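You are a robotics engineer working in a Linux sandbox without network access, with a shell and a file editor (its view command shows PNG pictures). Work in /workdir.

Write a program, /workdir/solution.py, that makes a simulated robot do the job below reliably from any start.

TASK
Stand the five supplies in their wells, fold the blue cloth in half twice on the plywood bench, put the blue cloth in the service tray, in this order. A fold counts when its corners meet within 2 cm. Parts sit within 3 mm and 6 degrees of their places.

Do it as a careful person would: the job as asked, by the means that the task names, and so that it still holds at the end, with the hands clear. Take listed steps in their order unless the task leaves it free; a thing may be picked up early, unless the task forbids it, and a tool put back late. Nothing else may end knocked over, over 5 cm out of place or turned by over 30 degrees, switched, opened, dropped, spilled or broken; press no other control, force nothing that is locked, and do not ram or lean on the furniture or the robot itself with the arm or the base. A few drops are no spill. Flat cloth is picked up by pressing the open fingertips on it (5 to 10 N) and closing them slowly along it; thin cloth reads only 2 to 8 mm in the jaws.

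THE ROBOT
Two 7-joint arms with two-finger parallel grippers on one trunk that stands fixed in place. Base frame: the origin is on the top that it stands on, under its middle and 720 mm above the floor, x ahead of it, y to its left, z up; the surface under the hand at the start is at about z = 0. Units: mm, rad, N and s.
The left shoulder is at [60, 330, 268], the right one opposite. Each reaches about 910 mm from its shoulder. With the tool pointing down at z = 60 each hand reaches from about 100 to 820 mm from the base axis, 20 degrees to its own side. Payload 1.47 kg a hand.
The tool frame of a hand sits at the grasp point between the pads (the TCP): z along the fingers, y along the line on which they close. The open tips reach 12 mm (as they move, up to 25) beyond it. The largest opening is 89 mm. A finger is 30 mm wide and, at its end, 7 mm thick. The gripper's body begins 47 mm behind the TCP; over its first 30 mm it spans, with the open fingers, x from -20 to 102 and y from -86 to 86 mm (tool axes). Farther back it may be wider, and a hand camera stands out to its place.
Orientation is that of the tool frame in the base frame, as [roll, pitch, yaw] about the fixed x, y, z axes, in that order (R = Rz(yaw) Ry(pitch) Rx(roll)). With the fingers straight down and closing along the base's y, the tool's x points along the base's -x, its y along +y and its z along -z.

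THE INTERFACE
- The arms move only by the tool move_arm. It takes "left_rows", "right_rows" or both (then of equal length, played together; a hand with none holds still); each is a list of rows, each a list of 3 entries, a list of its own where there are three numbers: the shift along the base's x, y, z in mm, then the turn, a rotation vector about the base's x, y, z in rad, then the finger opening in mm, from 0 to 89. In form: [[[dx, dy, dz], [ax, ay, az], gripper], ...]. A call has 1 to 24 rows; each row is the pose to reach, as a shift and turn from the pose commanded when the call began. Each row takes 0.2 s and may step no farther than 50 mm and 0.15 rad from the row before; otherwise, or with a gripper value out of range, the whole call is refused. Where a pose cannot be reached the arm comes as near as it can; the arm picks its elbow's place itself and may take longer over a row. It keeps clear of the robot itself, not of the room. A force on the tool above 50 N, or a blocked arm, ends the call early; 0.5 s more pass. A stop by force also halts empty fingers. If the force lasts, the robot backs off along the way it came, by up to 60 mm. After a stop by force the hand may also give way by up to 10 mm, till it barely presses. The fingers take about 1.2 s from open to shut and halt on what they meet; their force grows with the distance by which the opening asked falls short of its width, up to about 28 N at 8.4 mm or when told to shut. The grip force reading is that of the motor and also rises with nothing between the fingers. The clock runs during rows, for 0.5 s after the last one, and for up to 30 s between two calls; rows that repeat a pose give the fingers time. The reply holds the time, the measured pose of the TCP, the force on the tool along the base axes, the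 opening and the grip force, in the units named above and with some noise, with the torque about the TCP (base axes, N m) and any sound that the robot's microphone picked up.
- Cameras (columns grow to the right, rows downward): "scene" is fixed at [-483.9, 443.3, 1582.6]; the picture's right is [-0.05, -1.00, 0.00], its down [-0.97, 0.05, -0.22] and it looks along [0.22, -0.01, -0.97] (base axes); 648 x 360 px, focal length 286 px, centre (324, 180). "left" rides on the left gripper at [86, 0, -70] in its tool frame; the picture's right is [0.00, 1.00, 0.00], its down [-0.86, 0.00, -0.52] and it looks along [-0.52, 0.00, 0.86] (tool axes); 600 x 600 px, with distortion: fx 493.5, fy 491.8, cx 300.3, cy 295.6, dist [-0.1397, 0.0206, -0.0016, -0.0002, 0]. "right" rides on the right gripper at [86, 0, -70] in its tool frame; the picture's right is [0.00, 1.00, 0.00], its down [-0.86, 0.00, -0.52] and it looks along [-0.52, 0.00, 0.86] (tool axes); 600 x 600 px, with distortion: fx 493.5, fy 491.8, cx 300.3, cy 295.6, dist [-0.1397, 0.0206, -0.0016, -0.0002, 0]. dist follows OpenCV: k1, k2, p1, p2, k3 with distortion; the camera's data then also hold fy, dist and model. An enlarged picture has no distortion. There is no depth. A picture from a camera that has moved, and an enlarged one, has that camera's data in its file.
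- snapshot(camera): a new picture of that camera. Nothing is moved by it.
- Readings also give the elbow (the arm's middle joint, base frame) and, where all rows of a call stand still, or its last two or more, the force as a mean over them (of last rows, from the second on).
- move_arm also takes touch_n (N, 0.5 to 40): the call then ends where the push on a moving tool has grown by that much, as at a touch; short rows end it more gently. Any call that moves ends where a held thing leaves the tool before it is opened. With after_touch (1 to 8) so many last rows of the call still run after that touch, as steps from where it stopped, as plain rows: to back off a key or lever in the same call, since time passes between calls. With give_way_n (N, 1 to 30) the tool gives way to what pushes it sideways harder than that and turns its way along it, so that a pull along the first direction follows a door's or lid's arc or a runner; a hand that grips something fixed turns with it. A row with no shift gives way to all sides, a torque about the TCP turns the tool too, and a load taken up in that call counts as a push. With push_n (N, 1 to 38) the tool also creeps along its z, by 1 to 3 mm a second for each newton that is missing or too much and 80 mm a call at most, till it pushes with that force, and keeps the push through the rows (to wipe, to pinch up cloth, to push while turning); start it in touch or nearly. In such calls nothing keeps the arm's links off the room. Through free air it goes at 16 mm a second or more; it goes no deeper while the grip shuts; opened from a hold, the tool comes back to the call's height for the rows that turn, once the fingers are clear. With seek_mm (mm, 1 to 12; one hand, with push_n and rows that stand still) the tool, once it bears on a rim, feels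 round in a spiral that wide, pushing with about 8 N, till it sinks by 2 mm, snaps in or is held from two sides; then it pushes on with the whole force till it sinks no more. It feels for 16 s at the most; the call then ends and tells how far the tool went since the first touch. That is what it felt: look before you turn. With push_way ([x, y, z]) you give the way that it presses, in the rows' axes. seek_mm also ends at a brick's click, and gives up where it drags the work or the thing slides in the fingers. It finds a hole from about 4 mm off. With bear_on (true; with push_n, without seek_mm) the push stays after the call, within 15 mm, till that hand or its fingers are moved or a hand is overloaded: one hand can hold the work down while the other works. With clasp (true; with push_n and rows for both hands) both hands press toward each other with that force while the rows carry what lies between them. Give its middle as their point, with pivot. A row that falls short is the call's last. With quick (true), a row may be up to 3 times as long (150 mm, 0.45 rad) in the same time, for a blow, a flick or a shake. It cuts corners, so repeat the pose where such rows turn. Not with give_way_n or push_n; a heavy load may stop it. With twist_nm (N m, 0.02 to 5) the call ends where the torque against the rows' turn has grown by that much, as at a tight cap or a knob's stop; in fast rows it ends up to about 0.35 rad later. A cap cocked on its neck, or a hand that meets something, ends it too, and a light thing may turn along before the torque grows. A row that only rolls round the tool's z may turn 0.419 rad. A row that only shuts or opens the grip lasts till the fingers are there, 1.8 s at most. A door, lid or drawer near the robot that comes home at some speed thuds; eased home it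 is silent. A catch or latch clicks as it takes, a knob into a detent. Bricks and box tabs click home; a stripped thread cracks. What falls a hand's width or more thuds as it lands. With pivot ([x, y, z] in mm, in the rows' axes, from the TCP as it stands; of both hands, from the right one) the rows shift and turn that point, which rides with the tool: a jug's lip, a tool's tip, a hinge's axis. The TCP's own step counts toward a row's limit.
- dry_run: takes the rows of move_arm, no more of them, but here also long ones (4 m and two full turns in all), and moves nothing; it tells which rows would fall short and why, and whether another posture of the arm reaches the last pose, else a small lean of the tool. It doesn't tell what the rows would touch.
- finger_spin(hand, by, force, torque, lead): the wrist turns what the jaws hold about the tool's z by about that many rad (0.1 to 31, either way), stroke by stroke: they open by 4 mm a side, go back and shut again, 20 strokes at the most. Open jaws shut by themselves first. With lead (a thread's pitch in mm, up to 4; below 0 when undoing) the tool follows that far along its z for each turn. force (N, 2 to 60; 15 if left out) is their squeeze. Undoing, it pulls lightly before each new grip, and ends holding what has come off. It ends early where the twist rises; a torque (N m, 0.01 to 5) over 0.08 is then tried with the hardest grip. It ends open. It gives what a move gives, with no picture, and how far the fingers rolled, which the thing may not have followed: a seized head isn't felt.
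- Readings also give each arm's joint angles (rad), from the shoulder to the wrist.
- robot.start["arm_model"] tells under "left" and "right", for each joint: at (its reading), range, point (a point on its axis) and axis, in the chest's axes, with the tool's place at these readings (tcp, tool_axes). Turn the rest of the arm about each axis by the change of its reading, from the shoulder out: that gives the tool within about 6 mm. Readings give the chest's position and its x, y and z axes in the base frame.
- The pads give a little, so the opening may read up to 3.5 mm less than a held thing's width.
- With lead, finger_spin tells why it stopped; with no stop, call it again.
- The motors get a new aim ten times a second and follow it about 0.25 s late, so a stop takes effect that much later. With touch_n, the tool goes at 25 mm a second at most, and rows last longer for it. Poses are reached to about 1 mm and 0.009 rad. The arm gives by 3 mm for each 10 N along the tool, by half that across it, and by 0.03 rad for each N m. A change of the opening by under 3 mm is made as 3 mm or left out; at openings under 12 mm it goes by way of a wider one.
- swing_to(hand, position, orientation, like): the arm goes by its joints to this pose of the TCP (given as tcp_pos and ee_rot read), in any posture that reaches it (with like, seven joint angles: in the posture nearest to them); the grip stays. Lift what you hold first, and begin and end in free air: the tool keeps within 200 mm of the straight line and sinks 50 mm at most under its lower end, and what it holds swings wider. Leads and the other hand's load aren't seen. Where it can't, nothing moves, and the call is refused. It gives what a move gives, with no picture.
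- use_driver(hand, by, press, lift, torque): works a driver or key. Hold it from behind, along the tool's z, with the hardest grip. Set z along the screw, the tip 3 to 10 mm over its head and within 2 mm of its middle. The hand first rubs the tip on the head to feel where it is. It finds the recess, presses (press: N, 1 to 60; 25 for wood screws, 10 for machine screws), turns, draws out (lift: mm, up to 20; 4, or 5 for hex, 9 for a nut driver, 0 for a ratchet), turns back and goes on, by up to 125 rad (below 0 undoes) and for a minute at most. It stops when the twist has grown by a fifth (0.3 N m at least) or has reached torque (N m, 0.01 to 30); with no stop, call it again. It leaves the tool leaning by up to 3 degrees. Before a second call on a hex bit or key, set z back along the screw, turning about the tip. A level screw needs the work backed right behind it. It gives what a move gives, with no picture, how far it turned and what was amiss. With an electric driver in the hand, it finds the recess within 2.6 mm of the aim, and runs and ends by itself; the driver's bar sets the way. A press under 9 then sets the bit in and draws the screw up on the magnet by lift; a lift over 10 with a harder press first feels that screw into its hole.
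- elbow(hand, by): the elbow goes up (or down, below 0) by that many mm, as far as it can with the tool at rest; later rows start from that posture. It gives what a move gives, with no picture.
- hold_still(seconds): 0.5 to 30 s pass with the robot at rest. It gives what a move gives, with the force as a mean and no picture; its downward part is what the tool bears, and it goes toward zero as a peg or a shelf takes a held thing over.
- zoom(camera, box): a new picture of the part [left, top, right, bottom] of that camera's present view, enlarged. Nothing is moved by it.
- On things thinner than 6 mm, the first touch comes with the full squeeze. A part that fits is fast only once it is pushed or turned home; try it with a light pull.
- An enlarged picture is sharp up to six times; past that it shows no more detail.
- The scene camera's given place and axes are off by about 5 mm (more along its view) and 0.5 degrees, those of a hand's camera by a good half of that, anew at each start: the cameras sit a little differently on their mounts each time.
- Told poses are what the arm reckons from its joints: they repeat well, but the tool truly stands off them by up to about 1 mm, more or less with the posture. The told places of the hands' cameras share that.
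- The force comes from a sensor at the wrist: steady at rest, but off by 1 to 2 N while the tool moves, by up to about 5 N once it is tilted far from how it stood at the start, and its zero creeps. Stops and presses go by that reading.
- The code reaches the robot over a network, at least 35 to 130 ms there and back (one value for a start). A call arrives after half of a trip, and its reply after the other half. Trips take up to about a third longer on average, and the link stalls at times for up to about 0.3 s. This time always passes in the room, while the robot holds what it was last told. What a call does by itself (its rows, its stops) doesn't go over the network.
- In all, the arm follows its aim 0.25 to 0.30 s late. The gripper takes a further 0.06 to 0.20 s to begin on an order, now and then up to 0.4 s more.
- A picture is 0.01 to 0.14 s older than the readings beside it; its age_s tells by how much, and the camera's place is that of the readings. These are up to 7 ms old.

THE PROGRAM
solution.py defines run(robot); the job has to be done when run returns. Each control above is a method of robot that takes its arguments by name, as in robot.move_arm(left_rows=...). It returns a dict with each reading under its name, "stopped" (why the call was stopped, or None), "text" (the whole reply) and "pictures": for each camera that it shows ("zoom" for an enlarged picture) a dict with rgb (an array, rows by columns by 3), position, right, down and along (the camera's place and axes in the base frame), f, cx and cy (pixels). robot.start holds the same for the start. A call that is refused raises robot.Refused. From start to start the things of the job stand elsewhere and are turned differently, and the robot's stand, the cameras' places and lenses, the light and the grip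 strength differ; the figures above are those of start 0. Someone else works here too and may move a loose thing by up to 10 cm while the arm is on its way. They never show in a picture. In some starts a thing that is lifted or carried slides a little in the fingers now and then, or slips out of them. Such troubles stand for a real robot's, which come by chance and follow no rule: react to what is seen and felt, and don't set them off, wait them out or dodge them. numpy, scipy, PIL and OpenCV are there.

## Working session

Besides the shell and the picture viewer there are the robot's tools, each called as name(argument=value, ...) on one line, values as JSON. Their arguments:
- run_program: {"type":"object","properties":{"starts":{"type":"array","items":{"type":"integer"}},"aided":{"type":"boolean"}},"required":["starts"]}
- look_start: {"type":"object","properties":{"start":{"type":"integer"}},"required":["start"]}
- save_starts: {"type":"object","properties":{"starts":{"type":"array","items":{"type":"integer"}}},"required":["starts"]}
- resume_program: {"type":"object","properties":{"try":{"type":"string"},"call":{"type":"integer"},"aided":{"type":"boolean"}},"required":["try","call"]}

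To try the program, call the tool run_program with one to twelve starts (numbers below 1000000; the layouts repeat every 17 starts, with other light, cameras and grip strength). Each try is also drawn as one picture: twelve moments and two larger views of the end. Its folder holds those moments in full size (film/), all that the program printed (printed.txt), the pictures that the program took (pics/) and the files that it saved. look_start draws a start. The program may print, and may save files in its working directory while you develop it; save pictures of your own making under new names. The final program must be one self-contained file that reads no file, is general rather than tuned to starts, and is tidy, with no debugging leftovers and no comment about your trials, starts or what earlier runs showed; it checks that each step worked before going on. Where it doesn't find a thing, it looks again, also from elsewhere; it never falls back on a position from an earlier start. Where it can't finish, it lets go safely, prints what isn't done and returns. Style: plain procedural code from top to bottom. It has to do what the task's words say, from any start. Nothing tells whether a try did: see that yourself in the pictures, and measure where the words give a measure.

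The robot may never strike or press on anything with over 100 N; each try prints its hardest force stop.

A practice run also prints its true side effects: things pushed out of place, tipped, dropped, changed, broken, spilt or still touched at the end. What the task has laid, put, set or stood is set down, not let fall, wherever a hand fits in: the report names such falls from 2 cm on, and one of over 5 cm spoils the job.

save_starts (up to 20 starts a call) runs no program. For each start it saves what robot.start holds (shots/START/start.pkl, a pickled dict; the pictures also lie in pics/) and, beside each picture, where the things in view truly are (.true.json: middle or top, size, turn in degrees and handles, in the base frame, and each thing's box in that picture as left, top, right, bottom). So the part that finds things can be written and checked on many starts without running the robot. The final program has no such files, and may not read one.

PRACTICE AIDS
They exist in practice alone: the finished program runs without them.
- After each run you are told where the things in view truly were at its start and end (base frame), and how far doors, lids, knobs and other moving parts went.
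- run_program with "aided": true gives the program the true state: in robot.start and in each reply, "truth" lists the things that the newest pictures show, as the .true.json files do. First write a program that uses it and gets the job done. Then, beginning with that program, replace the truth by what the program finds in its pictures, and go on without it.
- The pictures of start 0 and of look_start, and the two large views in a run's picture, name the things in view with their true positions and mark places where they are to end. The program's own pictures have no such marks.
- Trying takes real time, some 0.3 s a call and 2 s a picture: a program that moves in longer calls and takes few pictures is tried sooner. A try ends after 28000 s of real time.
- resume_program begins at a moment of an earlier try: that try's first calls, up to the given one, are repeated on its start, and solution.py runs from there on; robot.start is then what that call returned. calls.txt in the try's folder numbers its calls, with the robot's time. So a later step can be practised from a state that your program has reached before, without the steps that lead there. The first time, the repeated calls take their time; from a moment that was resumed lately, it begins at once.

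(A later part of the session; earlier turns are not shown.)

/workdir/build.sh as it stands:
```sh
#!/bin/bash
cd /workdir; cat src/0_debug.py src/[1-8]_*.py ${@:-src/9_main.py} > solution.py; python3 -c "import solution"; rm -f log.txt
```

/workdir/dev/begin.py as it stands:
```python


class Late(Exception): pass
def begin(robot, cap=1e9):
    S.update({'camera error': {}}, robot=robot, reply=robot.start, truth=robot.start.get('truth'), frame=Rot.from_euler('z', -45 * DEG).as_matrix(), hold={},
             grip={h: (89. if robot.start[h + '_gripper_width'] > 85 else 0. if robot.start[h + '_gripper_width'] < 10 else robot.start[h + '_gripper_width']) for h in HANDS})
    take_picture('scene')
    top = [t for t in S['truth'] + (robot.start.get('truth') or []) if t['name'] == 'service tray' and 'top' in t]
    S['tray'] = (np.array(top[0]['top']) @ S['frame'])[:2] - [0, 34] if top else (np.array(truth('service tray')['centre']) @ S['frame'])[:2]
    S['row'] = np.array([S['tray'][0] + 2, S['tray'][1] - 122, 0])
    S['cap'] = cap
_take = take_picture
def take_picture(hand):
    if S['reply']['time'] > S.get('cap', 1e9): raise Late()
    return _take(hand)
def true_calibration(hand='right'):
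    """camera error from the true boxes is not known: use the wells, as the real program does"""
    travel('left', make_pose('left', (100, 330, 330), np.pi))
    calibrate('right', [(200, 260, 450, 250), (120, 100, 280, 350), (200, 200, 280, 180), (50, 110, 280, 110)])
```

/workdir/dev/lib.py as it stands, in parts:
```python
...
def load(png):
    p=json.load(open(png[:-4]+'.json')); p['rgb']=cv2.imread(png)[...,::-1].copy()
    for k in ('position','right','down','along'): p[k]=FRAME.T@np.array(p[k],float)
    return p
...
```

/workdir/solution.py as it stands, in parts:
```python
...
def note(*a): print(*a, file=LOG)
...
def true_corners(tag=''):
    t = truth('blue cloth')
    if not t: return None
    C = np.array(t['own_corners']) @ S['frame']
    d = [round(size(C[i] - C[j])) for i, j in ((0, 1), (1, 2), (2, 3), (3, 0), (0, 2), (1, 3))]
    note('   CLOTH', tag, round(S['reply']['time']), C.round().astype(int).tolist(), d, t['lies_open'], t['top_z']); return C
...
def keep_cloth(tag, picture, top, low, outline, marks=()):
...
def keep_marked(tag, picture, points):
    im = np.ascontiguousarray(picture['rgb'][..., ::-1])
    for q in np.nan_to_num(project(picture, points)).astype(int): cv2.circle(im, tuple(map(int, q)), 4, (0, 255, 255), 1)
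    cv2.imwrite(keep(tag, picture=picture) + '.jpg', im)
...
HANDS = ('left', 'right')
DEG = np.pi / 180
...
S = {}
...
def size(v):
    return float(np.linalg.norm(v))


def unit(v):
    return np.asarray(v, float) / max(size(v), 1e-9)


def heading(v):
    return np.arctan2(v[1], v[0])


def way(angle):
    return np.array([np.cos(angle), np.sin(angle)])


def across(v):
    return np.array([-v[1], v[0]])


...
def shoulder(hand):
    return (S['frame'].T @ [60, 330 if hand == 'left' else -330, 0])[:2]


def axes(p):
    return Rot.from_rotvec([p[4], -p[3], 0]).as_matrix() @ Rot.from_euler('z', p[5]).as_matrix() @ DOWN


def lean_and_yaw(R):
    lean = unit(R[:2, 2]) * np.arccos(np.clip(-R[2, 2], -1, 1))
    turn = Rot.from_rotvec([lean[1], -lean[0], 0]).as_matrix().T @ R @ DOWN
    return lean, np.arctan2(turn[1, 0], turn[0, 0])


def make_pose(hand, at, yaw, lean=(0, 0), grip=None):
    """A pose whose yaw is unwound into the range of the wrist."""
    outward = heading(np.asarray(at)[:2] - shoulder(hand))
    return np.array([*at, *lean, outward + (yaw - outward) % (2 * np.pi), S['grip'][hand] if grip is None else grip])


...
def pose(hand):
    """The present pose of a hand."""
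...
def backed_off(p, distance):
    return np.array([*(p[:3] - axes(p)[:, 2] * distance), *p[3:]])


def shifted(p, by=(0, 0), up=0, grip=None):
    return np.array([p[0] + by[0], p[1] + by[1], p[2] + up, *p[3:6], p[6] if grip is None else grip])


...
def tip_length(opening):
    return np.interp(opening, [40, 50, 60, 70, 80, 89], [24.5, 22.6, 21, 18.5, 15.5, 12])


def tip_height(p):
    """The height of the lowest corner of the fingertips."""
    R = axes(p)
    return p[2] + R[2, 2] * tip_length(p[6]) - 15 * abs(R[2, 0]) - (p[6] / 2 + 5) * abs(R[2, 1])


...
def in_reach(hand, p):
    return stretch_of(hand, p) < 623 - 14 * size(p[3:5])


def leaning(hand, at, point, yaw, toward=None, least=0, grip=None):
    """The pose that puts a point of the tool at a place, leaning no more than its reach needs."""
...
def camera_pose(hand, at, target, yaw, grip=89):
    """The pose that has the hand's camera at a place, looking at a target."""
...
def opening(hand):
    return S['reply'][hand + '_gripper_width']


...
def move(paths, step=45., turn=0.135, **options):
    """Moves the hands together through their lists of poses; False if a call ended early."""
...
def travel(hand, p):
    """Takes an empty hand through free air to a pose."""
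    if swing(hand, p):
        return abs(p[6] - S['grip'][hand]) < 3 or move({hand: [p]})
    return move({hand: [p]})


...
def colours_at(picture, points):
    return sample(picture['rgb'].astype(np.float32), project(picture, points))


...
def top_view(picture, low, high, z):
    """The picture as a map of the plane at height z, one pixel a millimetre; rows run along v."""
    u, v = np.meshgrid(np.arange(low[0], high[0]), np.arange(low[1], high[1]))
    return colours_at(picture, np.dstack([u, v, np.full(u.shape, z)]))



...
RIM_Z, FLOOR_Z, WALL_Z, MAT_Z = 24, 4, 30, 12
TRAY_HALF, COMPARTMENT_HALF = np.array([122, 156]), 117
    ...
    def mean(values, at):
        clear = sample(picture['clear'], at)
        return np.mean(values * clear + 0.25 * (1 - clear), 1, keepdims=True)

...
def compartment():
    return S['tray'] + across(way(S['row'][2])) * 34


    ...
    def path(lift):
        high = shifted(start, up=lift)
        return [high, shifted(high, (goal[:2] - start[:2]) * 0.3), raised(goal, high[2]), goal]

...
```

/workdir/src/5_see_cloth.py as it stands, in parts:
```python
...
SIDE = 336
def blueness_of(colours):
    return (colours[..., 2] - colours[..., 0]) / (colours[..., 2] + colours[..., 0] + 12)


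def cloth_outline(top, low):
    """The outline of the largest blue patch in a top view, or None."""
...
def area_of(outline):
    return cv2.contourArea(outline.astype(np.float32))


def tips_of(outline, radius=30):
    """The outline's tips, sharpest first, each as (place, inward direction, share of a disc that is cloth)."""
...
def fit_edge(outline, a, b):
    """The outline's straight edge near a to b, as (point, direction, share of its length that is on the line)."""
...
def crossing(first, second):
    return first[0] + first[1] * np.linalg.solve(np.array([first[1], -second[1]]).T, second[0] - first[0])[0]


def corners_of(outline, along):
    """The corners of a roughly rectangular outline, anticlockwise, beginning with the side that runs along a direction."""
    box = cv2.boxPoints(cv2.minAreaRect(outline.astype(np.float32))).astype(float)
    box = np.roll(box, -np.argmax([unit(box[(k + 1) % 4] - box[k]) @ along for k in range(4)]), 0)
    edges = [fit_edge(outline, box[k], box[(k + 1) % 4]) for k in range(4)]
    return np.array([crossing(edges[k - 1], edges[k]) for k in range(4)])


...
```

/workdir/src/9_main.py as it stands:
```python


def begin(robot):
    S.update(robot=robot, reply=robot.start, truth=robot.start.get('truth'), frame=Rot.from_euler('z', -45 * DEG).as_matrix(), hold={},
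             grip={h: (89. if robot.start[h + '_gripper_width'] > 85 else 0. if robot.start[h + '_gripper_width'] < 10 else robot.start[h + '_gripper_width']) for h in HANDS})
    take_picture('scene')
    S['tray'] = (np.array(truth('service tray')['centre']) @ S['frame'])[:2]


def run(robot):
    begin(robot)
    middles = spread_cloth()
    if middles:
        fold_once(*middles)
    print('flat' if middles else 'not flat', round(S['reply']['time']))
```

```bash
cd /workdir && mkdir -p dev/old/v3 && cp src/*.py dev/old/v3/ && python3 - <<'E'
s=open('src/5_see_cloth.py').read()
i=s.index('def corners_of'); 
s=s[:i]+'''def corner_near(outline, guess, ways, reach):
    """Where the edges meet that leave a guessed corner in two directions."""
    first, second = [fit_edge(outline, guess + along * 10, guess + along * length) for along, length in zip(ways, reach)]
    return crossing(first, second) if min(first[2], second[2]) > 0.45 and abs(first[1] @ second[1]) < 0.4 else guess


def corners_of(outline):
    """The corners of a roughly rectangular outline: front right, front left, back left, back right."""
    box = cv2.boxPoints(cv2.minAreaRect(outline.astype(np.float32))).astype(float)
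    box = np.roll(box, -np.argmax([unit(box[k] - box[(k + 1) % 4]) @ U for k in range(4)]), 0)
    edges = [fit_edge(outline, box[k], box[(k + 1) % 4]) for k in range(4)]
    if max(abs(edges[k - 1][1] @ edges[k][1]) for k in range(4)) > 0.5:
        return box
    return np.array([corner_near(outline, crossing(edges[k - 1], edges[k]), (edges[k][1], -edges[k - 1][1]), (120, 120)) for k in range(4)])


def sides_of(corners):
    """The lengths of the front, left, back and right sides."""
    return np.linalg.norm(np.roll(corners, -1, 0) - corners, axis=1)


def gap_at(outline, corner):
    """How much of a corner is missing, as where it is bent over."""
    return np.linalg.norm(outline - corner, axis=1).min()


def lies_spread(outline):
    """Whether the cloth lies open, with a whole edge toward the front."""
    b, a, back_left, back_right = corners_of(outline)
    along = unit(b - a)
    note('   note spread?', round(size(b - a)), round(along[1], 2), round(area_of(outline) / SIDE**2, 2), round(fit_edge(outline, a, b)[2], 2),  #DBG
         round(unit(a - back_left) @ along, 2), round(unit(b - back_right) @ along, 2), round(gap_at(outline, a)), round(gap_at(outline, b)))  #DBG
    return (abs(size(b - a) - SIDE) < 14 and along[0] > 0.92 and area_of(outline) > 0.68 * SIDE**2 and fit_edge(outline, a, b)[2] > 0.5
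            and abs(unit(a - back_left) @ along) < 0.2 and abs(unit(b - back_right) @ along) < 0.2
            and max(gap_at(outline, a), gap_at(outline, b)) < 36 and a[0] < 640)


def see_cloth(hand, camera, target, tag='look'):
    """Looks from a place at the bench right of the tray; gives the cloth's outline or None."""
    travel(hand, camera_pose(hand, np.array(camera), [*target, 0], np.pi))
    picture = take_picture(hand)
    low = np.round([S['tray'][0] + 124, -400])
    S['view'] = top_view(picture, low, (low[0] + 640, 500), 2.), low
    outline = cloth_outline(*S['view'])
    keep_cloth(tag, picture, *S['view'], outline, corners_of(outline) if outline is not None else [])  #DBG
    return outline


def look_at_cloth(centre, height=590, tag='look'):
    return see_cloth('right', (*centre, height), centre, tag)


def front_edge():
    """Where the plywood ends toward the front in the last view."""
    top, low = S['view']
    warmth = -np.median(blueness_of(top[:, 180:430]), 1)
    v = low[1] + np.arange(3, len(warmth) - 3)
    return v[np.argmax((warmth[:-6] - warmth[6:]) * (v > S['tray'][1] + TRAY_HALF[1]) * (np.median(top[6:, 180:430, 0], 1) > 3))]


def corner_ahead(hand):
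    """The corner of the lying cloth ahead of a hand that holds the other end, and how much of it is missing; or None."""
    side = U * (1 if hand == 'right' else -1)
    low = np.round(held_at(hand)[:2] + [-130, 60])
    picture = take_picture(hand)
    top = top_view(picture, low, low + [260, 190], 1.)
    outline = cloth_outline(top, low)
    if outline is None:
        return None
    tip = outline[np.argmax(outline @ (side + V))]
    if top[tuple(np.minimum(tip + V * 8 - low, [259, 189]).astype(int)[::-1])].max() < 1:
        return None
    near = outline[np.linalg.norm(outline - tip, axis=1) < 55]
    corner = corner_near(outline, side * np.max(near @ side) + V * np.max(near @ V), (-side, -V), (100, 70))
    note('   note ahead', hand, tip, corner, round(gap_at(outline, corner), 1)); true_corners('ahead')  #DBG
    keep_marked('ahead_' + hand, picture, [[*tip, 1], [*corner, 1]])  #DBG
    return corner, gap_at(outline, corner)
'''
open('src/5_see_cloth.py','w').write(s)
E
cat > src/6_cloth.py <<'E'


# ---------------------------------------------------------------- spreading the cloth

def pinch_pose(hand, at, ridge, width):
    """Open fingertips on the bench at a place, set to raise a ridge along a direction."""
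    toward = unit(ridge) * np.sign(ridge @ (at - shoulder(hand)))
    p = leaning(hand, (*at, 0), [0, 0, tip_length(width)], heading(ridge), toward, 0, width)
    return shifted(p, toward * min(13, 60 * size(p[3:5])), -tip_height(p))


def press(paths, push):
    """Goes through poses while pressing down; a hair's shift from row to row keeps each of them at its time."""
    move({hand: [shifted(p, U * 0.03 * k) for k, p in enumerate(path)] for hand, path in paths.items()}, push_n=push, push_way=[0, 0, -1])


def press_down(poses, push):
    """Sets the fingertips down and waits till they press."""
    move({hand: [shifted(p, up=45), shifted(p, up=7)] for hand, p in poses.items()}, step=30)
    press({hand: [pose(hand)] * 9 for hand in poses}, push)


def closing(width):
    return [*np.arange(width, 12, -3.5), *[0] * 6]


def note_hold(hand):
    S['hold'][hand] = np.array([-np.clip(axes(pose(hand))[2, 0] * 40, -12, 12), 0, 22])


def holds_cloth(hand):
    return S['grip'][hand] == 0 and opening(hand) > 1.1


def held_at(hand):
    p = pose(hand)
    return p[:3] + axes(p) @ S['hold'][hand]


def carrying(hand, at, z, yaw, least=0, toward=None):
    """The pose that has the pinched cloth at a place; the right wrist stays far enough out to keep its elbow off the wall."""
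    inward = shoulder(hand) - at
    if hand == 'right' and size(inward) < 410:
        toward, least = inward, np.arcsin(min((410 - size(inward)) / 270, 0.7)) / DEG
    return leaning(hand, (*at, z), S['hold'][hand], yaw, toward, least)


def move_pairs(pairs, step=38):
    return move({hand: [pair[hand] for pair in pairs] for hand in HANDS}, step=step)


def let_go(hand, outward=np.zeros(2)):
    """Lowers what the hand has pinched, and opens while drawing off, so that neither finger drags the cloth."""
    p = shifted(pose(hand), up=min(0, 4 - tip_height(pose(hand))))
    steps = [(0, 0, 0), (14, 6, 0), (22, 10, 0), (32, 15, 0), (32, 15, 3), (32, 17, 15), (32, 19, 40), (32, 19, 110)]
    rows = [shifted(p, outward * by, up, width) for width, by, up in steps]
    if not move({hand: [shifted(p, up=max(0, 2 - tip_height(p))) for p in rows]}):
        move({hand: [shifted(pose(hand), grip=32), rows[-1]]})


def pinch_tip(hand, tip, depth=30, push=8):
    """Pinches the cloth near a tip, as nearly along its middle line as the reach allows."""
    place, inward, _ = tip
    at, outward = place + inward * depth, unit(place - shoulder(hand))
    for share in (0, 0.2, 0.5, 1, 3):
        ridge = unit(inward + outward * np.sign(outward @ inward) * share) * (1 if hand == 'right' else -1)
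        p = pinch_pose(hand, at, ridge, 36)
        if size(p[3:5]) < 42 * DEG:
            break
    travel(hand, shifted(p, up=110))
    press_down({hand: p}, push)
    press({hand: [shifted(pose(hand), grip=width) for width in closing(36)]}, push)
    note_hold(hand)
    move({hand: [shifted(pose(hand), up=14)]})
    note('   note pinched', hand, opening(hand))  #DBG
    if not holds_cloth(hand):
        let_go(hand)
    return holds_cloth(hand)


def pinch_top_layer(tip):
    """Pinches only the uppermost layer at a tip with the right hand."""
    for depth, push in ((38, 8), (38, 12), (44, 8), (34, 12)):
        if holds_cloth('right'):
            let_go('right')
        if pinch_tip('right', tip, depth, push) and opening('right') < 3.6:
            break
    return holds_cloth('right')


def park_left():
    travel('left', make_pose('left', (200, 380, 330), np.pi, (20 * DEG, 0), 36))


def drag_out():
    """Hangs the held cloth over the front edge and drags it onto the bench; gives its trailing corner, or None."""
    start, along = np.array([max(S['tray'][0] + 155, 490), S['edge'] + 45]), way(-80 * DEG)
    here, yaw = held_at('right')[:2], pose('right')[5]
    move({'right': [carrying('right', here, 200, yaw), carrying('right', (here + start) / 2, 430, yaw)]})
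    if not holds_cloth('right'):
        return None
    move({'right': [carrying('right', start, z, np.pi) for z in (480, 250, 70)] + [carrying('right', start + along * 380, 60, np.pi)]})
    target = start + along * 110
    for drawn in range(428, 580, 48):
        move({'right': [carrying('right', start + along * drawn, 45, np.pi)]})
        outline = see_cloth('left', (*(target - U * 50), 300), target, 'trail')
        if outline is not None and outline[:, 1].max() < S['edge'] - 8:
            return min(tips_of(outline), key=lambda tip: tip[0] @ along + 100 * tip[2], default=None)
    return None


def lay_out_wide(first):
    """Lifts the cloth with both hands and drags it down flat; the right hand lets go.

    Held across, it is laid forward as a triangle; held by one edge, it is drawn back over the bench's front edge."""
    tray_u, edge, start = S['tray'][0], S['edge'], held_at('left')[:2]
    line, yaws = held_at('right')[:2] - start, np.array([pose(hand)[5] for hand in HANDS])
    span, middle = size(line) + (15 if first else -2), np.array([tray_u + 165, edge - 130])

    def pair(left, z, angle, yaws=(np.pi, np.pi)):
        return {'left': carrying('left', left, z, yaws[0], 14), 'right': carrying('right', left + way(angle) * span, z, yaws[1])}
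    move_pairs([pair(start + (middle - start) * s, z, heading(line) * (1 - s) - 25 * DEG * s, yaws + (np.pi - yaws) * s)
                for s, z in ((0, 100), (0.33, 230), (0.66, 330), (1, 380))], 45)
    note('   note span', round(size(line)), round(span), opening('left'), opening('right'))  #DBG
    if first or span > 335 or not (holds_cloth('left') and holds_cloth('right')):
        end, ahead, ends = np.array([max(tray_u + 190, 510), edge - 25]), way(68 * DEG), (158 * DEG, 158 * DEG)
        move_pairs([pair(end - ahead * s, z, -22 * DEG, ends) for s, z in ((350, 310), (345, 275), (220, 205), (60, 45), (0, 8))])
        return let_go('right', ahead)
    ends = (215 * DEG, 145 * DEG)
    move_pairs([pair(np.array([tray_u + min(190, 485 - span), edge + 40]), z, 0) for z in (380, 200, 55)], 45)
    move_pairs([pair(np.array([tray_u + 205, edge - back]), z, 0, ends) for back, z in ((140, 50), (320, 45), (305, 8))])
    let_go('right', -V)


def next_tip(outline):
    """The tip that is most likely the next corner, anticlockwise, after the one in the left hand."""
    hold = held_at('left')[:2]
    tips = [tip for tip in tips_of(outline) if size(tip[0] - hold) > 200 and 330 < size(tip[0] - shoulder('right')) < 850]
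    ring = [tip for tip in tips if 262 < size(tip[0] - hold) < 340]
    next_ones = [tip for tip in ring if across(tip[0] - hold) @ (outline.mean(0) - hold) > 0]
    return min(next_ones or ring or tips, key=lambda tip: tip[2], default=None)


def view_of_bench(tag='bench'):
    return look_at_cloth(S['tray'] + [365, 55], 590, tag)


def shake_out(outline, attempt):
    """Finds a corner of the cloth by dragging it, then the next one by laying it out, and spreads it by these two."""
    tips = sorted(tips_of(outline), key=lambda tip: not 400 < size(tip[0] - shoulder('right')) < 760)
    corner = drag_out() if tips and pinch_tip('right', tips[attempt // 2 % min(len(tips), 3)]) else None
    if corner is not None and (pinch_tip('left', corner) or pinch_tip('left', corner, 38, 12)):
        for lay in range(3):
            lay_out_wide(lay == 0)
            outline = view_of_bench('wide')
            if outline is None or lies_spread(outline) or not holds_cloth('left') or lay == 2:
                break
            tip = next_tip(outline)
            if tip is None or not pinch_top_layer(tip):
                break
    for hand in HANDS:
        if S['grip'][hand] == 0:
            let_go(hand)


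def smooth_corner(corner, inward):
    """Strokes a corner that stands up outward with the shut fingers, and presses it flat."""
    yaw = heading(across(inward) * -np.sign(across(inward)[0]))

    def at(inside, z):
        p = leaning('right', (*(corner + inward * inside), 0), [0, 0, tip_length(0)], yaw, grip=0)
        return shifted(p, up=z - tip_height(p))
    travel('right', at(65, 80))
    move({'right': [at(65, 5), at(12, 4.5)]}, step=10)
    press({'right': [pose('right')] * 7}, 8)
    move({'right': [shifted(pose('right'), up=60)]})
E
cat > src/7_fold.py <<'E'


# ---------------------------------------------------------------- folding the cloth

# By the number of layers: how far inside the edge the inner fingers press, and the thickest sound grip.
SCOOP_DEPTH, THICKEST = {1: 28, 2: 28, 4: 36}, {1: 6, 2: 8.5, 4: 13}


def holding(hand, at, z, yaw, lean):
    """The pose that has the held cloth at a place; on top of a given lean it leans outward as far as its reach needs."""
    outward = unit(at - shoulder(hand))
    for angle in np.arange(70) * DEG:
        p = make_pose(hand, (*at, z), yaw, lean + outward * angle)
        p[:3] -= axes(p) @ S['hold'][hand]
        p[2] += max(0, 2 - tip_height(p))
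        if in_reach(hand, p):
            break
    return p


def about_finger(p, side, width, roll=0.):
    """The pose with another opening, and rolled toward the other finger, that keeps the fingertip on one side where it is."""
    sign = np.sign(axes(p)[:2, 1] @ side)
    tip = p[:3] + axes(p) @ [0, sign * max(p[6], 5) / 2, tip_length(p[6])]
    R = Rot.from_rotvec(axes(p)[:, 0] * -sign * roll).as_matrix() @ axes(p)
    lean, yaw = lean_and_yaw(R)
    at = tip - R @ [0, sign * max(width, 5) / 2, tip_length(width)]
    return np.array([*at, *lean, p[5] + (yaw - p[5] + np.pi) % (2 * np.pi) - np.pi, width])


def scoop_pose(hand, at, along, least, width):
    """Open fingers across an edge, leaning along it, with their lowest corners on the bench at a place."""
    for lean in np.arange(least, 46, 2) * DEG:
        p = make_pose(hand, (*at, 0), heading(-along), along * lean, width)
        p[:3] -= axes(p) @ [-np.clip(60 * lean, -13, 13), 0, tip_length(width)]
        p[2] -= tip_height(p)
        if in_reach(hand, p):
            break
    return p


def lies_bare(hand, at, inward):
    """Whether the hand's camera sees no cloth on the bench just inside a place on the former edge."""
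    s, d = np.meshgrid(np.arange(-8, 9), np.arange(9, 21))
    points = at + s[..., None] * across(inward) + d[..., None] * inward
    picture = take_picture(hand)
    share = np.mean(blueness_of(colours_at(picture, np.dstack([points, np.ones(s.shape)]))) > 0.1)
    note('   note bare', hand, round(share, 2), opening(hand)); true_corners('bare')  #DBG
    keep_marked('bare_' + hand, picture, np.dstack([points, np.ones(s.shape)])[[0, 0, -1, -1], [0, -1, -1, 0]])  #DBG
    return share < 0.5


def open_out(inward):
    """Lets go of a held edge: the outer fingers move off it, then the hands rise."""
    move({hand: [about_finger(pose(hand), inward, width) for width in (12, 20, 28, 38, 38)] for hand in HANDS})
    move({hand: [shifted(pose(hand), up=z) for z in (10, 45)] + [backed_off(shifted(pose(hand), up=45), 50)] for hand in HANDS})


def take_edge(a, b, layers, attempt):
    """Scoops up all layers of the cloth's front edge, which runs from corner a to corner b.

    On a short edge the hands lean apart, to make room for the left one's camera."""
    along = unit(b - a)
    inward = -across(along)
    margins, leans = ((26, 40), (8, 0)) if layers == 1 else ((12, min(38, size(b - a) - 128)), (32, -12))
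    places = {'left': a + along * margins[0], 'right': b - along * margins[1]}
    depth = SCOOP_DEPTH[layers] + (0, 6, 12)[attempt % 3]
    width, roll = depth + 5, (1.2, 1.5, 1.0)[attempt % 3] * layers * DEG
    poses = {hand: scoop_pose(hand, places[hand] + inward * (depth - width / 2), along, least, width) for hand, least in zip(HANDS, leans)}
    for hand in ('right', 'left'):
        travel(hand, backed_off(shifted(poses[hand], up=60), 60))
    press_down({hand: about_finger(p, inward, width, roll) for hand, p in poses.items()}, 7)
    press({hand: [about_finger(pose(hand), inward, w) for w in closing(width)] for hand in HANDS}, 7)
    for hand in HANDS:
        note_hold(hand)
    S['edge grips'] = {hand: (np.array([along, inward]) @ (held_at(hand)[:2] - (a + b) / 2) + [stretch, 0], poses[hand][3:5] @ along)
                       for hand, stretch in zip(HANDS, (-1, 1))}
    move({hand: [shifted(pose(hand), inward * by, up) for by, up in ((0, 14), (6, 30))] for hand in HANDS})
    if all([lies_bare(hand, places[hand], inward) and holds_cloth(hand) and opening(hand) < THICKEST[layers] for hand in HANDS]):
        return True
    carry_edge([((a + b) / 2 - inward * 6, 6, 0)], heading(along))
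    open_out(inward)
    return False


def carry_edge(stops, angle=0., step=40):
    """Takes the held edge through stops (place of its middle, height, degrees that the fingers point forward); False if a hand has lost it."""
    along = way(angle)
    basis = np.array([along, -across(along)])
    move({hand: [holding(hand, middle + offset @ basis, z, angle + np.pi, along * lean + across(along) * roll * DEG) for middle, z, roll in stops]
          for hand, (offset, lean) in S['edge grips'].items()}, step=step)
    return holds_cloth('left') and holds_cloth('right')


def fold_over(middle, length, allowed):
    """Hangs the held cloth over the bench's front edge, drags it back onto the bench and lays the held edge on the far one.

    Where more than is allowed is missing of a far corner, the cloth is laid down unfolded."""
    origin = np.array([S['tray'][0] + 155 + length / 2, S['edge'] + S['edge grips']['left'][0][1]])
    seen = [None]
    if (carry_edge([(middle - V * 70, 220, 0), (origin - V * 100, 340, 0)])
            and carry_edge([(origin + V * v, z, 0) for v, z in ((32, 340), (32, 55), (-200, 55), (-297, 135))])
            and carry_edge([(origin - V * 228, 135, 22)], step=30)):
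        seen = [corner_ahead(hand) for hand in HANDS]
    if None not in seen:
        (a, gap_a), (b, gap_b) = seen
        if max(gap_a, gap_b, abs(size(b - a) - length)) < allowed:
            ahead = across(unit(b - a))
            landing = ((90, 93, 22), (55, 58, 20), (20, 28, 15), (-10, 12, 5), (-10, 7, 0))
            carry_edge([((a + b) / 2 - ahead * back, z, roll) for back, z, roll in landing], heading(b - a), 14)
            take_picture('scene'); true_corners('placed')  #DBG
            open_out(-ahead)
            return True
    carry_edge([(origin + [u, v], z, 0) for u, v, z in ((10, -297, 135), (30, -305, 60), (30, -295, 7))], step=25)
    open_out(V)
    return False


def slide(middle, along, goal, turn):
    """Presses on the folded cloth with open fingers, set along a direction, and slides and turns it on the bench."""
    p = make_pose('right', (*middle, 14), heading(along) - 90 * DEG, (0, 0), 89)
    travel('right', shifted(p, up=90))
    press_down({'right': p}, 4)
    z = pose('right')[2]
    press({'right': [np.array([*(middle + (goal - middle) * [s * s, s]), z, 0, 0, p[5] + turn * s, 89]) for s in np.linspace(0, 1, 25)[1:]]}, 4)
    move({'right': [shifted(pose('right'), up=60)]})


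def lay_square_in_tray(middle):
    """Lifts the held square and lays it into the compartment, its fold first."""
    goal = compartment() + V * 84
    carry_edge([(middle - V * 30, 120, 0), (middle - V * 50, 185, 0), (goal - V * 140, 185, 0)])
    carry_edge([(goal - V * back, z, 0) for back, z in ((135, 145), (100, 118), (20, 40), (0, FLOOR_Z + 9))], step=25)
    take_picture('scene'); true_corners('laid')  #DBG
    open_out(-V)


def rectangle_at(place, height, width, depth, tag):
    """Looks at the folded cloth near a place (from the tray's middle and the front edge); its corners if it has a size, else None."""
    park_left()
    outline = look_at_cloth(np.array([S['tray'][0], S['edge']]) + place, height, tag)
    if outline is None:
        return None
    corners = corners_of(outline)
    note('   note sides', tag, sides_of(corners).round(), [round(gap_at(outline, c)) for c in corners], round(area_of(outline)))  #DBG
    return corners if np.all(abs(sides_of(corners) - [width, depth, width, depth]) < 30) else None


def fold_first():
    """Spreads the cloth and folds it in half; gives the corners of the strip, or None."""
    shakes = smoothings = scoops = turns = 0
    while shakes < 5 and scoops < 9:
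        park_left()
        outline = view_of_bench()
        if outline is None:
            return None
        S.setdefault('edge', front_edge())
        if not lies_spread(outline):
            shake_out(outline, shakes)
            shakes, smoothings = shakes + 1, 0
            continue
        corners = corners_of(outline)
        b, a = corners[:2]
        bent = [corner for corner in (a, b) if gap_at(outline, corner) > 12]
        if bent and smoothings < 1:
            for corner in bent:
                smooth_corner(corner, unit(unit(a + b - 2 * corner) - across(unit(b - a))))
            smoothings += 1
            continue
        scoops += 1
        if take_edge(a, b, 1, scoops - turns - 1):
            if fold_over((a + b) / 2, SIDE, 14 + 4 * turns):
                return rectangle_at((323, -150), 420, SIDE, SIDE / 2, 'strip')
            turns, smoothings = turns + 1, 0
    return None


def fold_second(corners):
    """Turns the strip end-on and folds it in half; False if that fails."""
    along = unit(corners[0] - corners[1])
    slide(corners.mean(0), along, np.array([S['tray'][0] + 240, S['edge'] - 225]), -90 * DEG - heading(along))
    for attempt in range(4):
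        corners = rectangle_at((240, -185), 420, SIDE / 2, SIDE, 'turned')
        if corners is None:
            break
        b, a = corners[:2]
        if take_edge(a, b, 2, attempt):
            return fold_over((a + b) / 2, size(b - a), 25)
    return False


def stow():
    """Puts the folded square into the tray; False if that fails."""
    for attempt in range(4):
        corners = rectangle_at((240, -150), 330, SIDE / 2, SIDE / 2, 'square')
        if corners is None:
            break
        b, a = corners[:2]
        if take_edge(a, b, 4, attempt):
            lay_square_in_tray((a + b) / 2)
            park_left()
            travel('right', camera_pose('right', np.array([*(compartment() + [110, 80]), 340]), [*compartment(), 0], np.pi))
            keep_marked('tray', take_picture('right'), [[0, 0, 0]]); true_corners('tray')  #DBG
            return True
    return False
E
cat > dev/exp_cloth.py <<'E'


def run(robot):
    begin(robot, 420)
    try:
        true_calibration()
        for attempt in range(3):
            corners = fold_first()
            if corners is not None and fold_second(corners) and stow():
                print('done'); break
    except Late:
        print('late')
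E
./build.sh dev/begin.py dev/exp_cloth.py && python3 - <<'E'
import sys; sys.path.insert(0,'/workdir')
import solution as s, pickle, glob, numpy as np
s.note=print
for f in sorted(glob.glob('/workdir/runs/038_*/K*wide.pkl')+glob.glob('/workdir/runs/038_*/K*spread.pkl')):
    d=pickle.load(open(f,'rb')); low=np.round([d['tray'][0]+124,-400])
    o=s.cloth_outline(s.top_view(d['picture'],low,(low[0]+640,500),2.),low)
    C=np.array([t for t in d['truth'] if t['name']=='blue cloth'][0]['own_corners'])@d['frame']
    print(f[14:], end=''); r=s.lies_spread(o)
    if r: print('      OK', s.corners_of(o)[:2].round().tolist(), C.round()[:2].tolist())
E
```

```text
038_start0/K09_wide.pkl   note spread? 358 0.14 0.48 0.15 -0.34 -0.31 13 135
038_start0/K10_wide.pkl   note spread? 335 0.0 0.93 0.93 -0.05 0.03 1 0
      OK [[886.0, 333.0], [551.0, 333.0]] [[890.0, 332.0, 3.0], [553.0, 334.0, 2.0]]
038_start0/K11_spread.pkl   note spread? 335 0.0 0.95 0.93 -0.01 0.04 1 0
      OK [[886.0, 333.0], [551.0, 333.0]] [[890.0, 332.0, 3.0], [553.0, 334.0, 2.0]]
038_start1/K09_wide.pkl   note spread? 292 0.47 0.49 0.85 -0.33 0.0 11 1
038_start1/K10_wide.pkl   note spread? 310 0.07 0.69 0.94 -0.09 0.09 1 2
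038_start1/K11_wide.pkl   note spread? 277 0.06 0.64 0.95 -0.14 -0.08 1 2
038_start1/K12_wide.pkl   note spread? 308 0.1 0.67 0.85 -0.11 0.11 2 3
038_start1/K13_spread.pkl   note spread? 309 0.12 0.69 0.86 -0.07 0.1 1 3
038_start15/K09_wide.pkl   note spread? 262 0.38 0.43 1.01 0.04 -0.01 3 2
038_start15/K10_wide.pkl   note spread? 310 0.08 0.79 1.01 -0.02 0.05 1 2
038_start15/K11_wide.pkl   note spread? 299 0.18 0.7 0.66 -0.02 0.22 0 1
038_start2/K08_wide.pkl   note spread? 359 -0.33 0.45 0.85 -0.29 0.27 19 6
038_start2/K09_wide.pkl   note spread? 332 -0.2 0.88 0.91 -0.07 0.03 17 1
      OK [[884.0, 283.0], [559.0, 349.0]] [[888.0, 281.0, 3.0], [576.0, 327.0, 17.0]]
038_start2/K10_wide.pkl   note spread? 332 -0.2 0.84 0.9 -0.08 0.03 18 1
      OK [[883.0, 283.0], [558.0, 350.0]] [[887.0, 281.0, 4.0], [576.0, 328.0, 17.0]]
038_start2/K11_wide.pkl   note spread? 333 -0.21 0.84 0.86 -0.07 0.02 17 1
      OK [[888.0, 280.0], [562.0, 350.0]] [[892.0, 278.0, 4.0], [580.0, 328.0, 17.0]]
038_start2/K12_spread.pkl   note spread? 333 -0.21 0.86 0.87 -0.05 0.02 17 1
      OK [[888.0, 280.0], [562.0, 349.0]] [[892.0, 278.0, 4.0], [580.0, 328.0, 17.0]]
038_start3/K08_wide.pkl   note spread? 400 -0.32 0.44 0.91 -0.0 0.0 14 15
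038_start3/K09_wide.pkl   note spread? 335 -0.04 0.94 0.92 -0.05 0.04 7 1
      OK [[904.0, 341.0], [569.0, 353.0]] [[907.0, 339.0, 1.0], [581.0, 342.0, 20.0]]
038_start3/K10_wide.pkl   note spread? 337 -0.05 0.94 0.95 -0.05 0.04 6 1
      OK [[912.0, 339.0], [575.0, 354.0]] [[915.0, 338.0, 1.0], [585.0, 346.0, 17.0]]
038_start3/K11_wide.pkl   note spread? 334 -0.1 0.85 0.85 -0.05 0.02 5 4
      OK [[921.0, 320.0], [588.0, 353.0]] [[922.0, 314.0, 1.0], [597.0, 344.0, 17.0]]
038_start3/K12_spread.pkl   note spread? 335 -0.1 0.86 0.87 -0.03 0.02 5 4
      OK [[920.0, 320.0], [587.0, 353.0]] [[922.0, 314.0, 1.0], [597.0, 344.0, 17.0]]
038_start4/K09_wide.pkl   note spread? 403 -0.28 0.43 0.26 -0.0 -0.0 7 4
038_start4/K10_wide.pkl   note spread? 335 -0.18 0.87 0.95 -0.04 0.04 2 2
      OK [[949.0, 288.0], [620.0, 350.0]] [[948.0, 286.0, 5.0], [619.0, 348.0, 1.0]]
038_start4/K11_spread.pkl   note spread? 335 -0.18 0.88 0.97 0.0 0.04 3 2
      OK [[949.0, 289.0], [620.0, 349.0]] [[948.0, 286.0, 5.0], [619.0, 348.0, 1.0]]
038_start5/K09_wide.pkl   note spread? 320 0.47 0.42 0.14 0.0 0.0 16 225
038_start5/K10_wide.pkl   note spread? 333 -0.03 0.85 0.89 -0.06 0.05 20 2
      OK [[851.0, 333.0], [519.0, 342.0]] [[852.0, 333.0, 6.0], [540.0, 313.0, 24.0]]
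038_start5/K11_wide.pkl   note spread? 333 -0.24 0.8 0.87 -0.07 0.02 20 1
      OK [[898.0, 262.0], [574.0, 341.0]] [[899.0, 262.0, 5.0], [588.0, 310.0, 25.0]]
038_start6/K09_wide.pkl   note spread? 409 -0.31 0.39 0.25 -0.46 0.0 7 0
038_start6/K10_wide.pkl   note spread? 429 0.42 0.41 0.83 0.08 -0.12 21 9
038_start6/K11_wide.pkl   note spread? 332 -0.36 0.79 0.99 -0.1 -0.01 2 0
038_start6/K12_wide.pkl   note spread? 292 -0.42 0.68 0.89 -0.19 -0.31 35 1
038_start6/K13_spread.pkl   note spread? 257 -0.42 0.69 1.0 -0.06 -0.31 2 2
038_start7/K09_wide.pkl   note spread? 305 0.45 0.53 0.96 -0.08 -0.01 8 3
038_start7/K10_wide.pkl   note spread? 331 -0.05 0.73 0.92 -0.04 0.04 0 6
      OK [[859.0, 284.0], [529.0, 299.0]] [[858.0, 279.0, 2.0], [825.0, 74.0, 5.0]]
038_start7/K11_wide.pkl   note spread? 335 -0.14 0.75 0.9 -0.06 0.12 1 3
      OK [[875.0, 272.0], [543.0, 318.0]] [[873.0, 271.0, 1.0], [815.0, 57.0, 15.0]]
038_start8/K09_wide.pkl   note spread? 329 0.42 0.43 0.16 0.0 0.0 15 228
038_start8/K10_wide.pkl   note spread? 333 -0.03 0.89 0.97 -0.04 0.07 1 1
      OK [[906.0, 322.0], [573.0, 331.0]] [[906.0, 323.0, 1.0], [570.0, 334.0, 4.0]]
038_start8/K11_spread.pkl   note spread? 333 -0.03 0.91 0.96 -0.01 0.07 1 1
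      OK [[906.0, 322.0], [573.0, 331.0]] [[906.0, 323.0, 1.0], [570.0, 334.0, 4.0]]
```

```bash
cd /workdir && sed -i 's/((10, -297, 135), (30, -305, 60), (30, -295, 7))/((10, -297, 135), (25, -292, 60), (25, -280, 7))/' src/7_fold.py && sed -i 's/begin(robot, 420)/begin(robot, 380)/' dev/exp_cloth.py && ./build.sh dev/begin.py dev/exp_cloth.py
```

```text
(no output)
```

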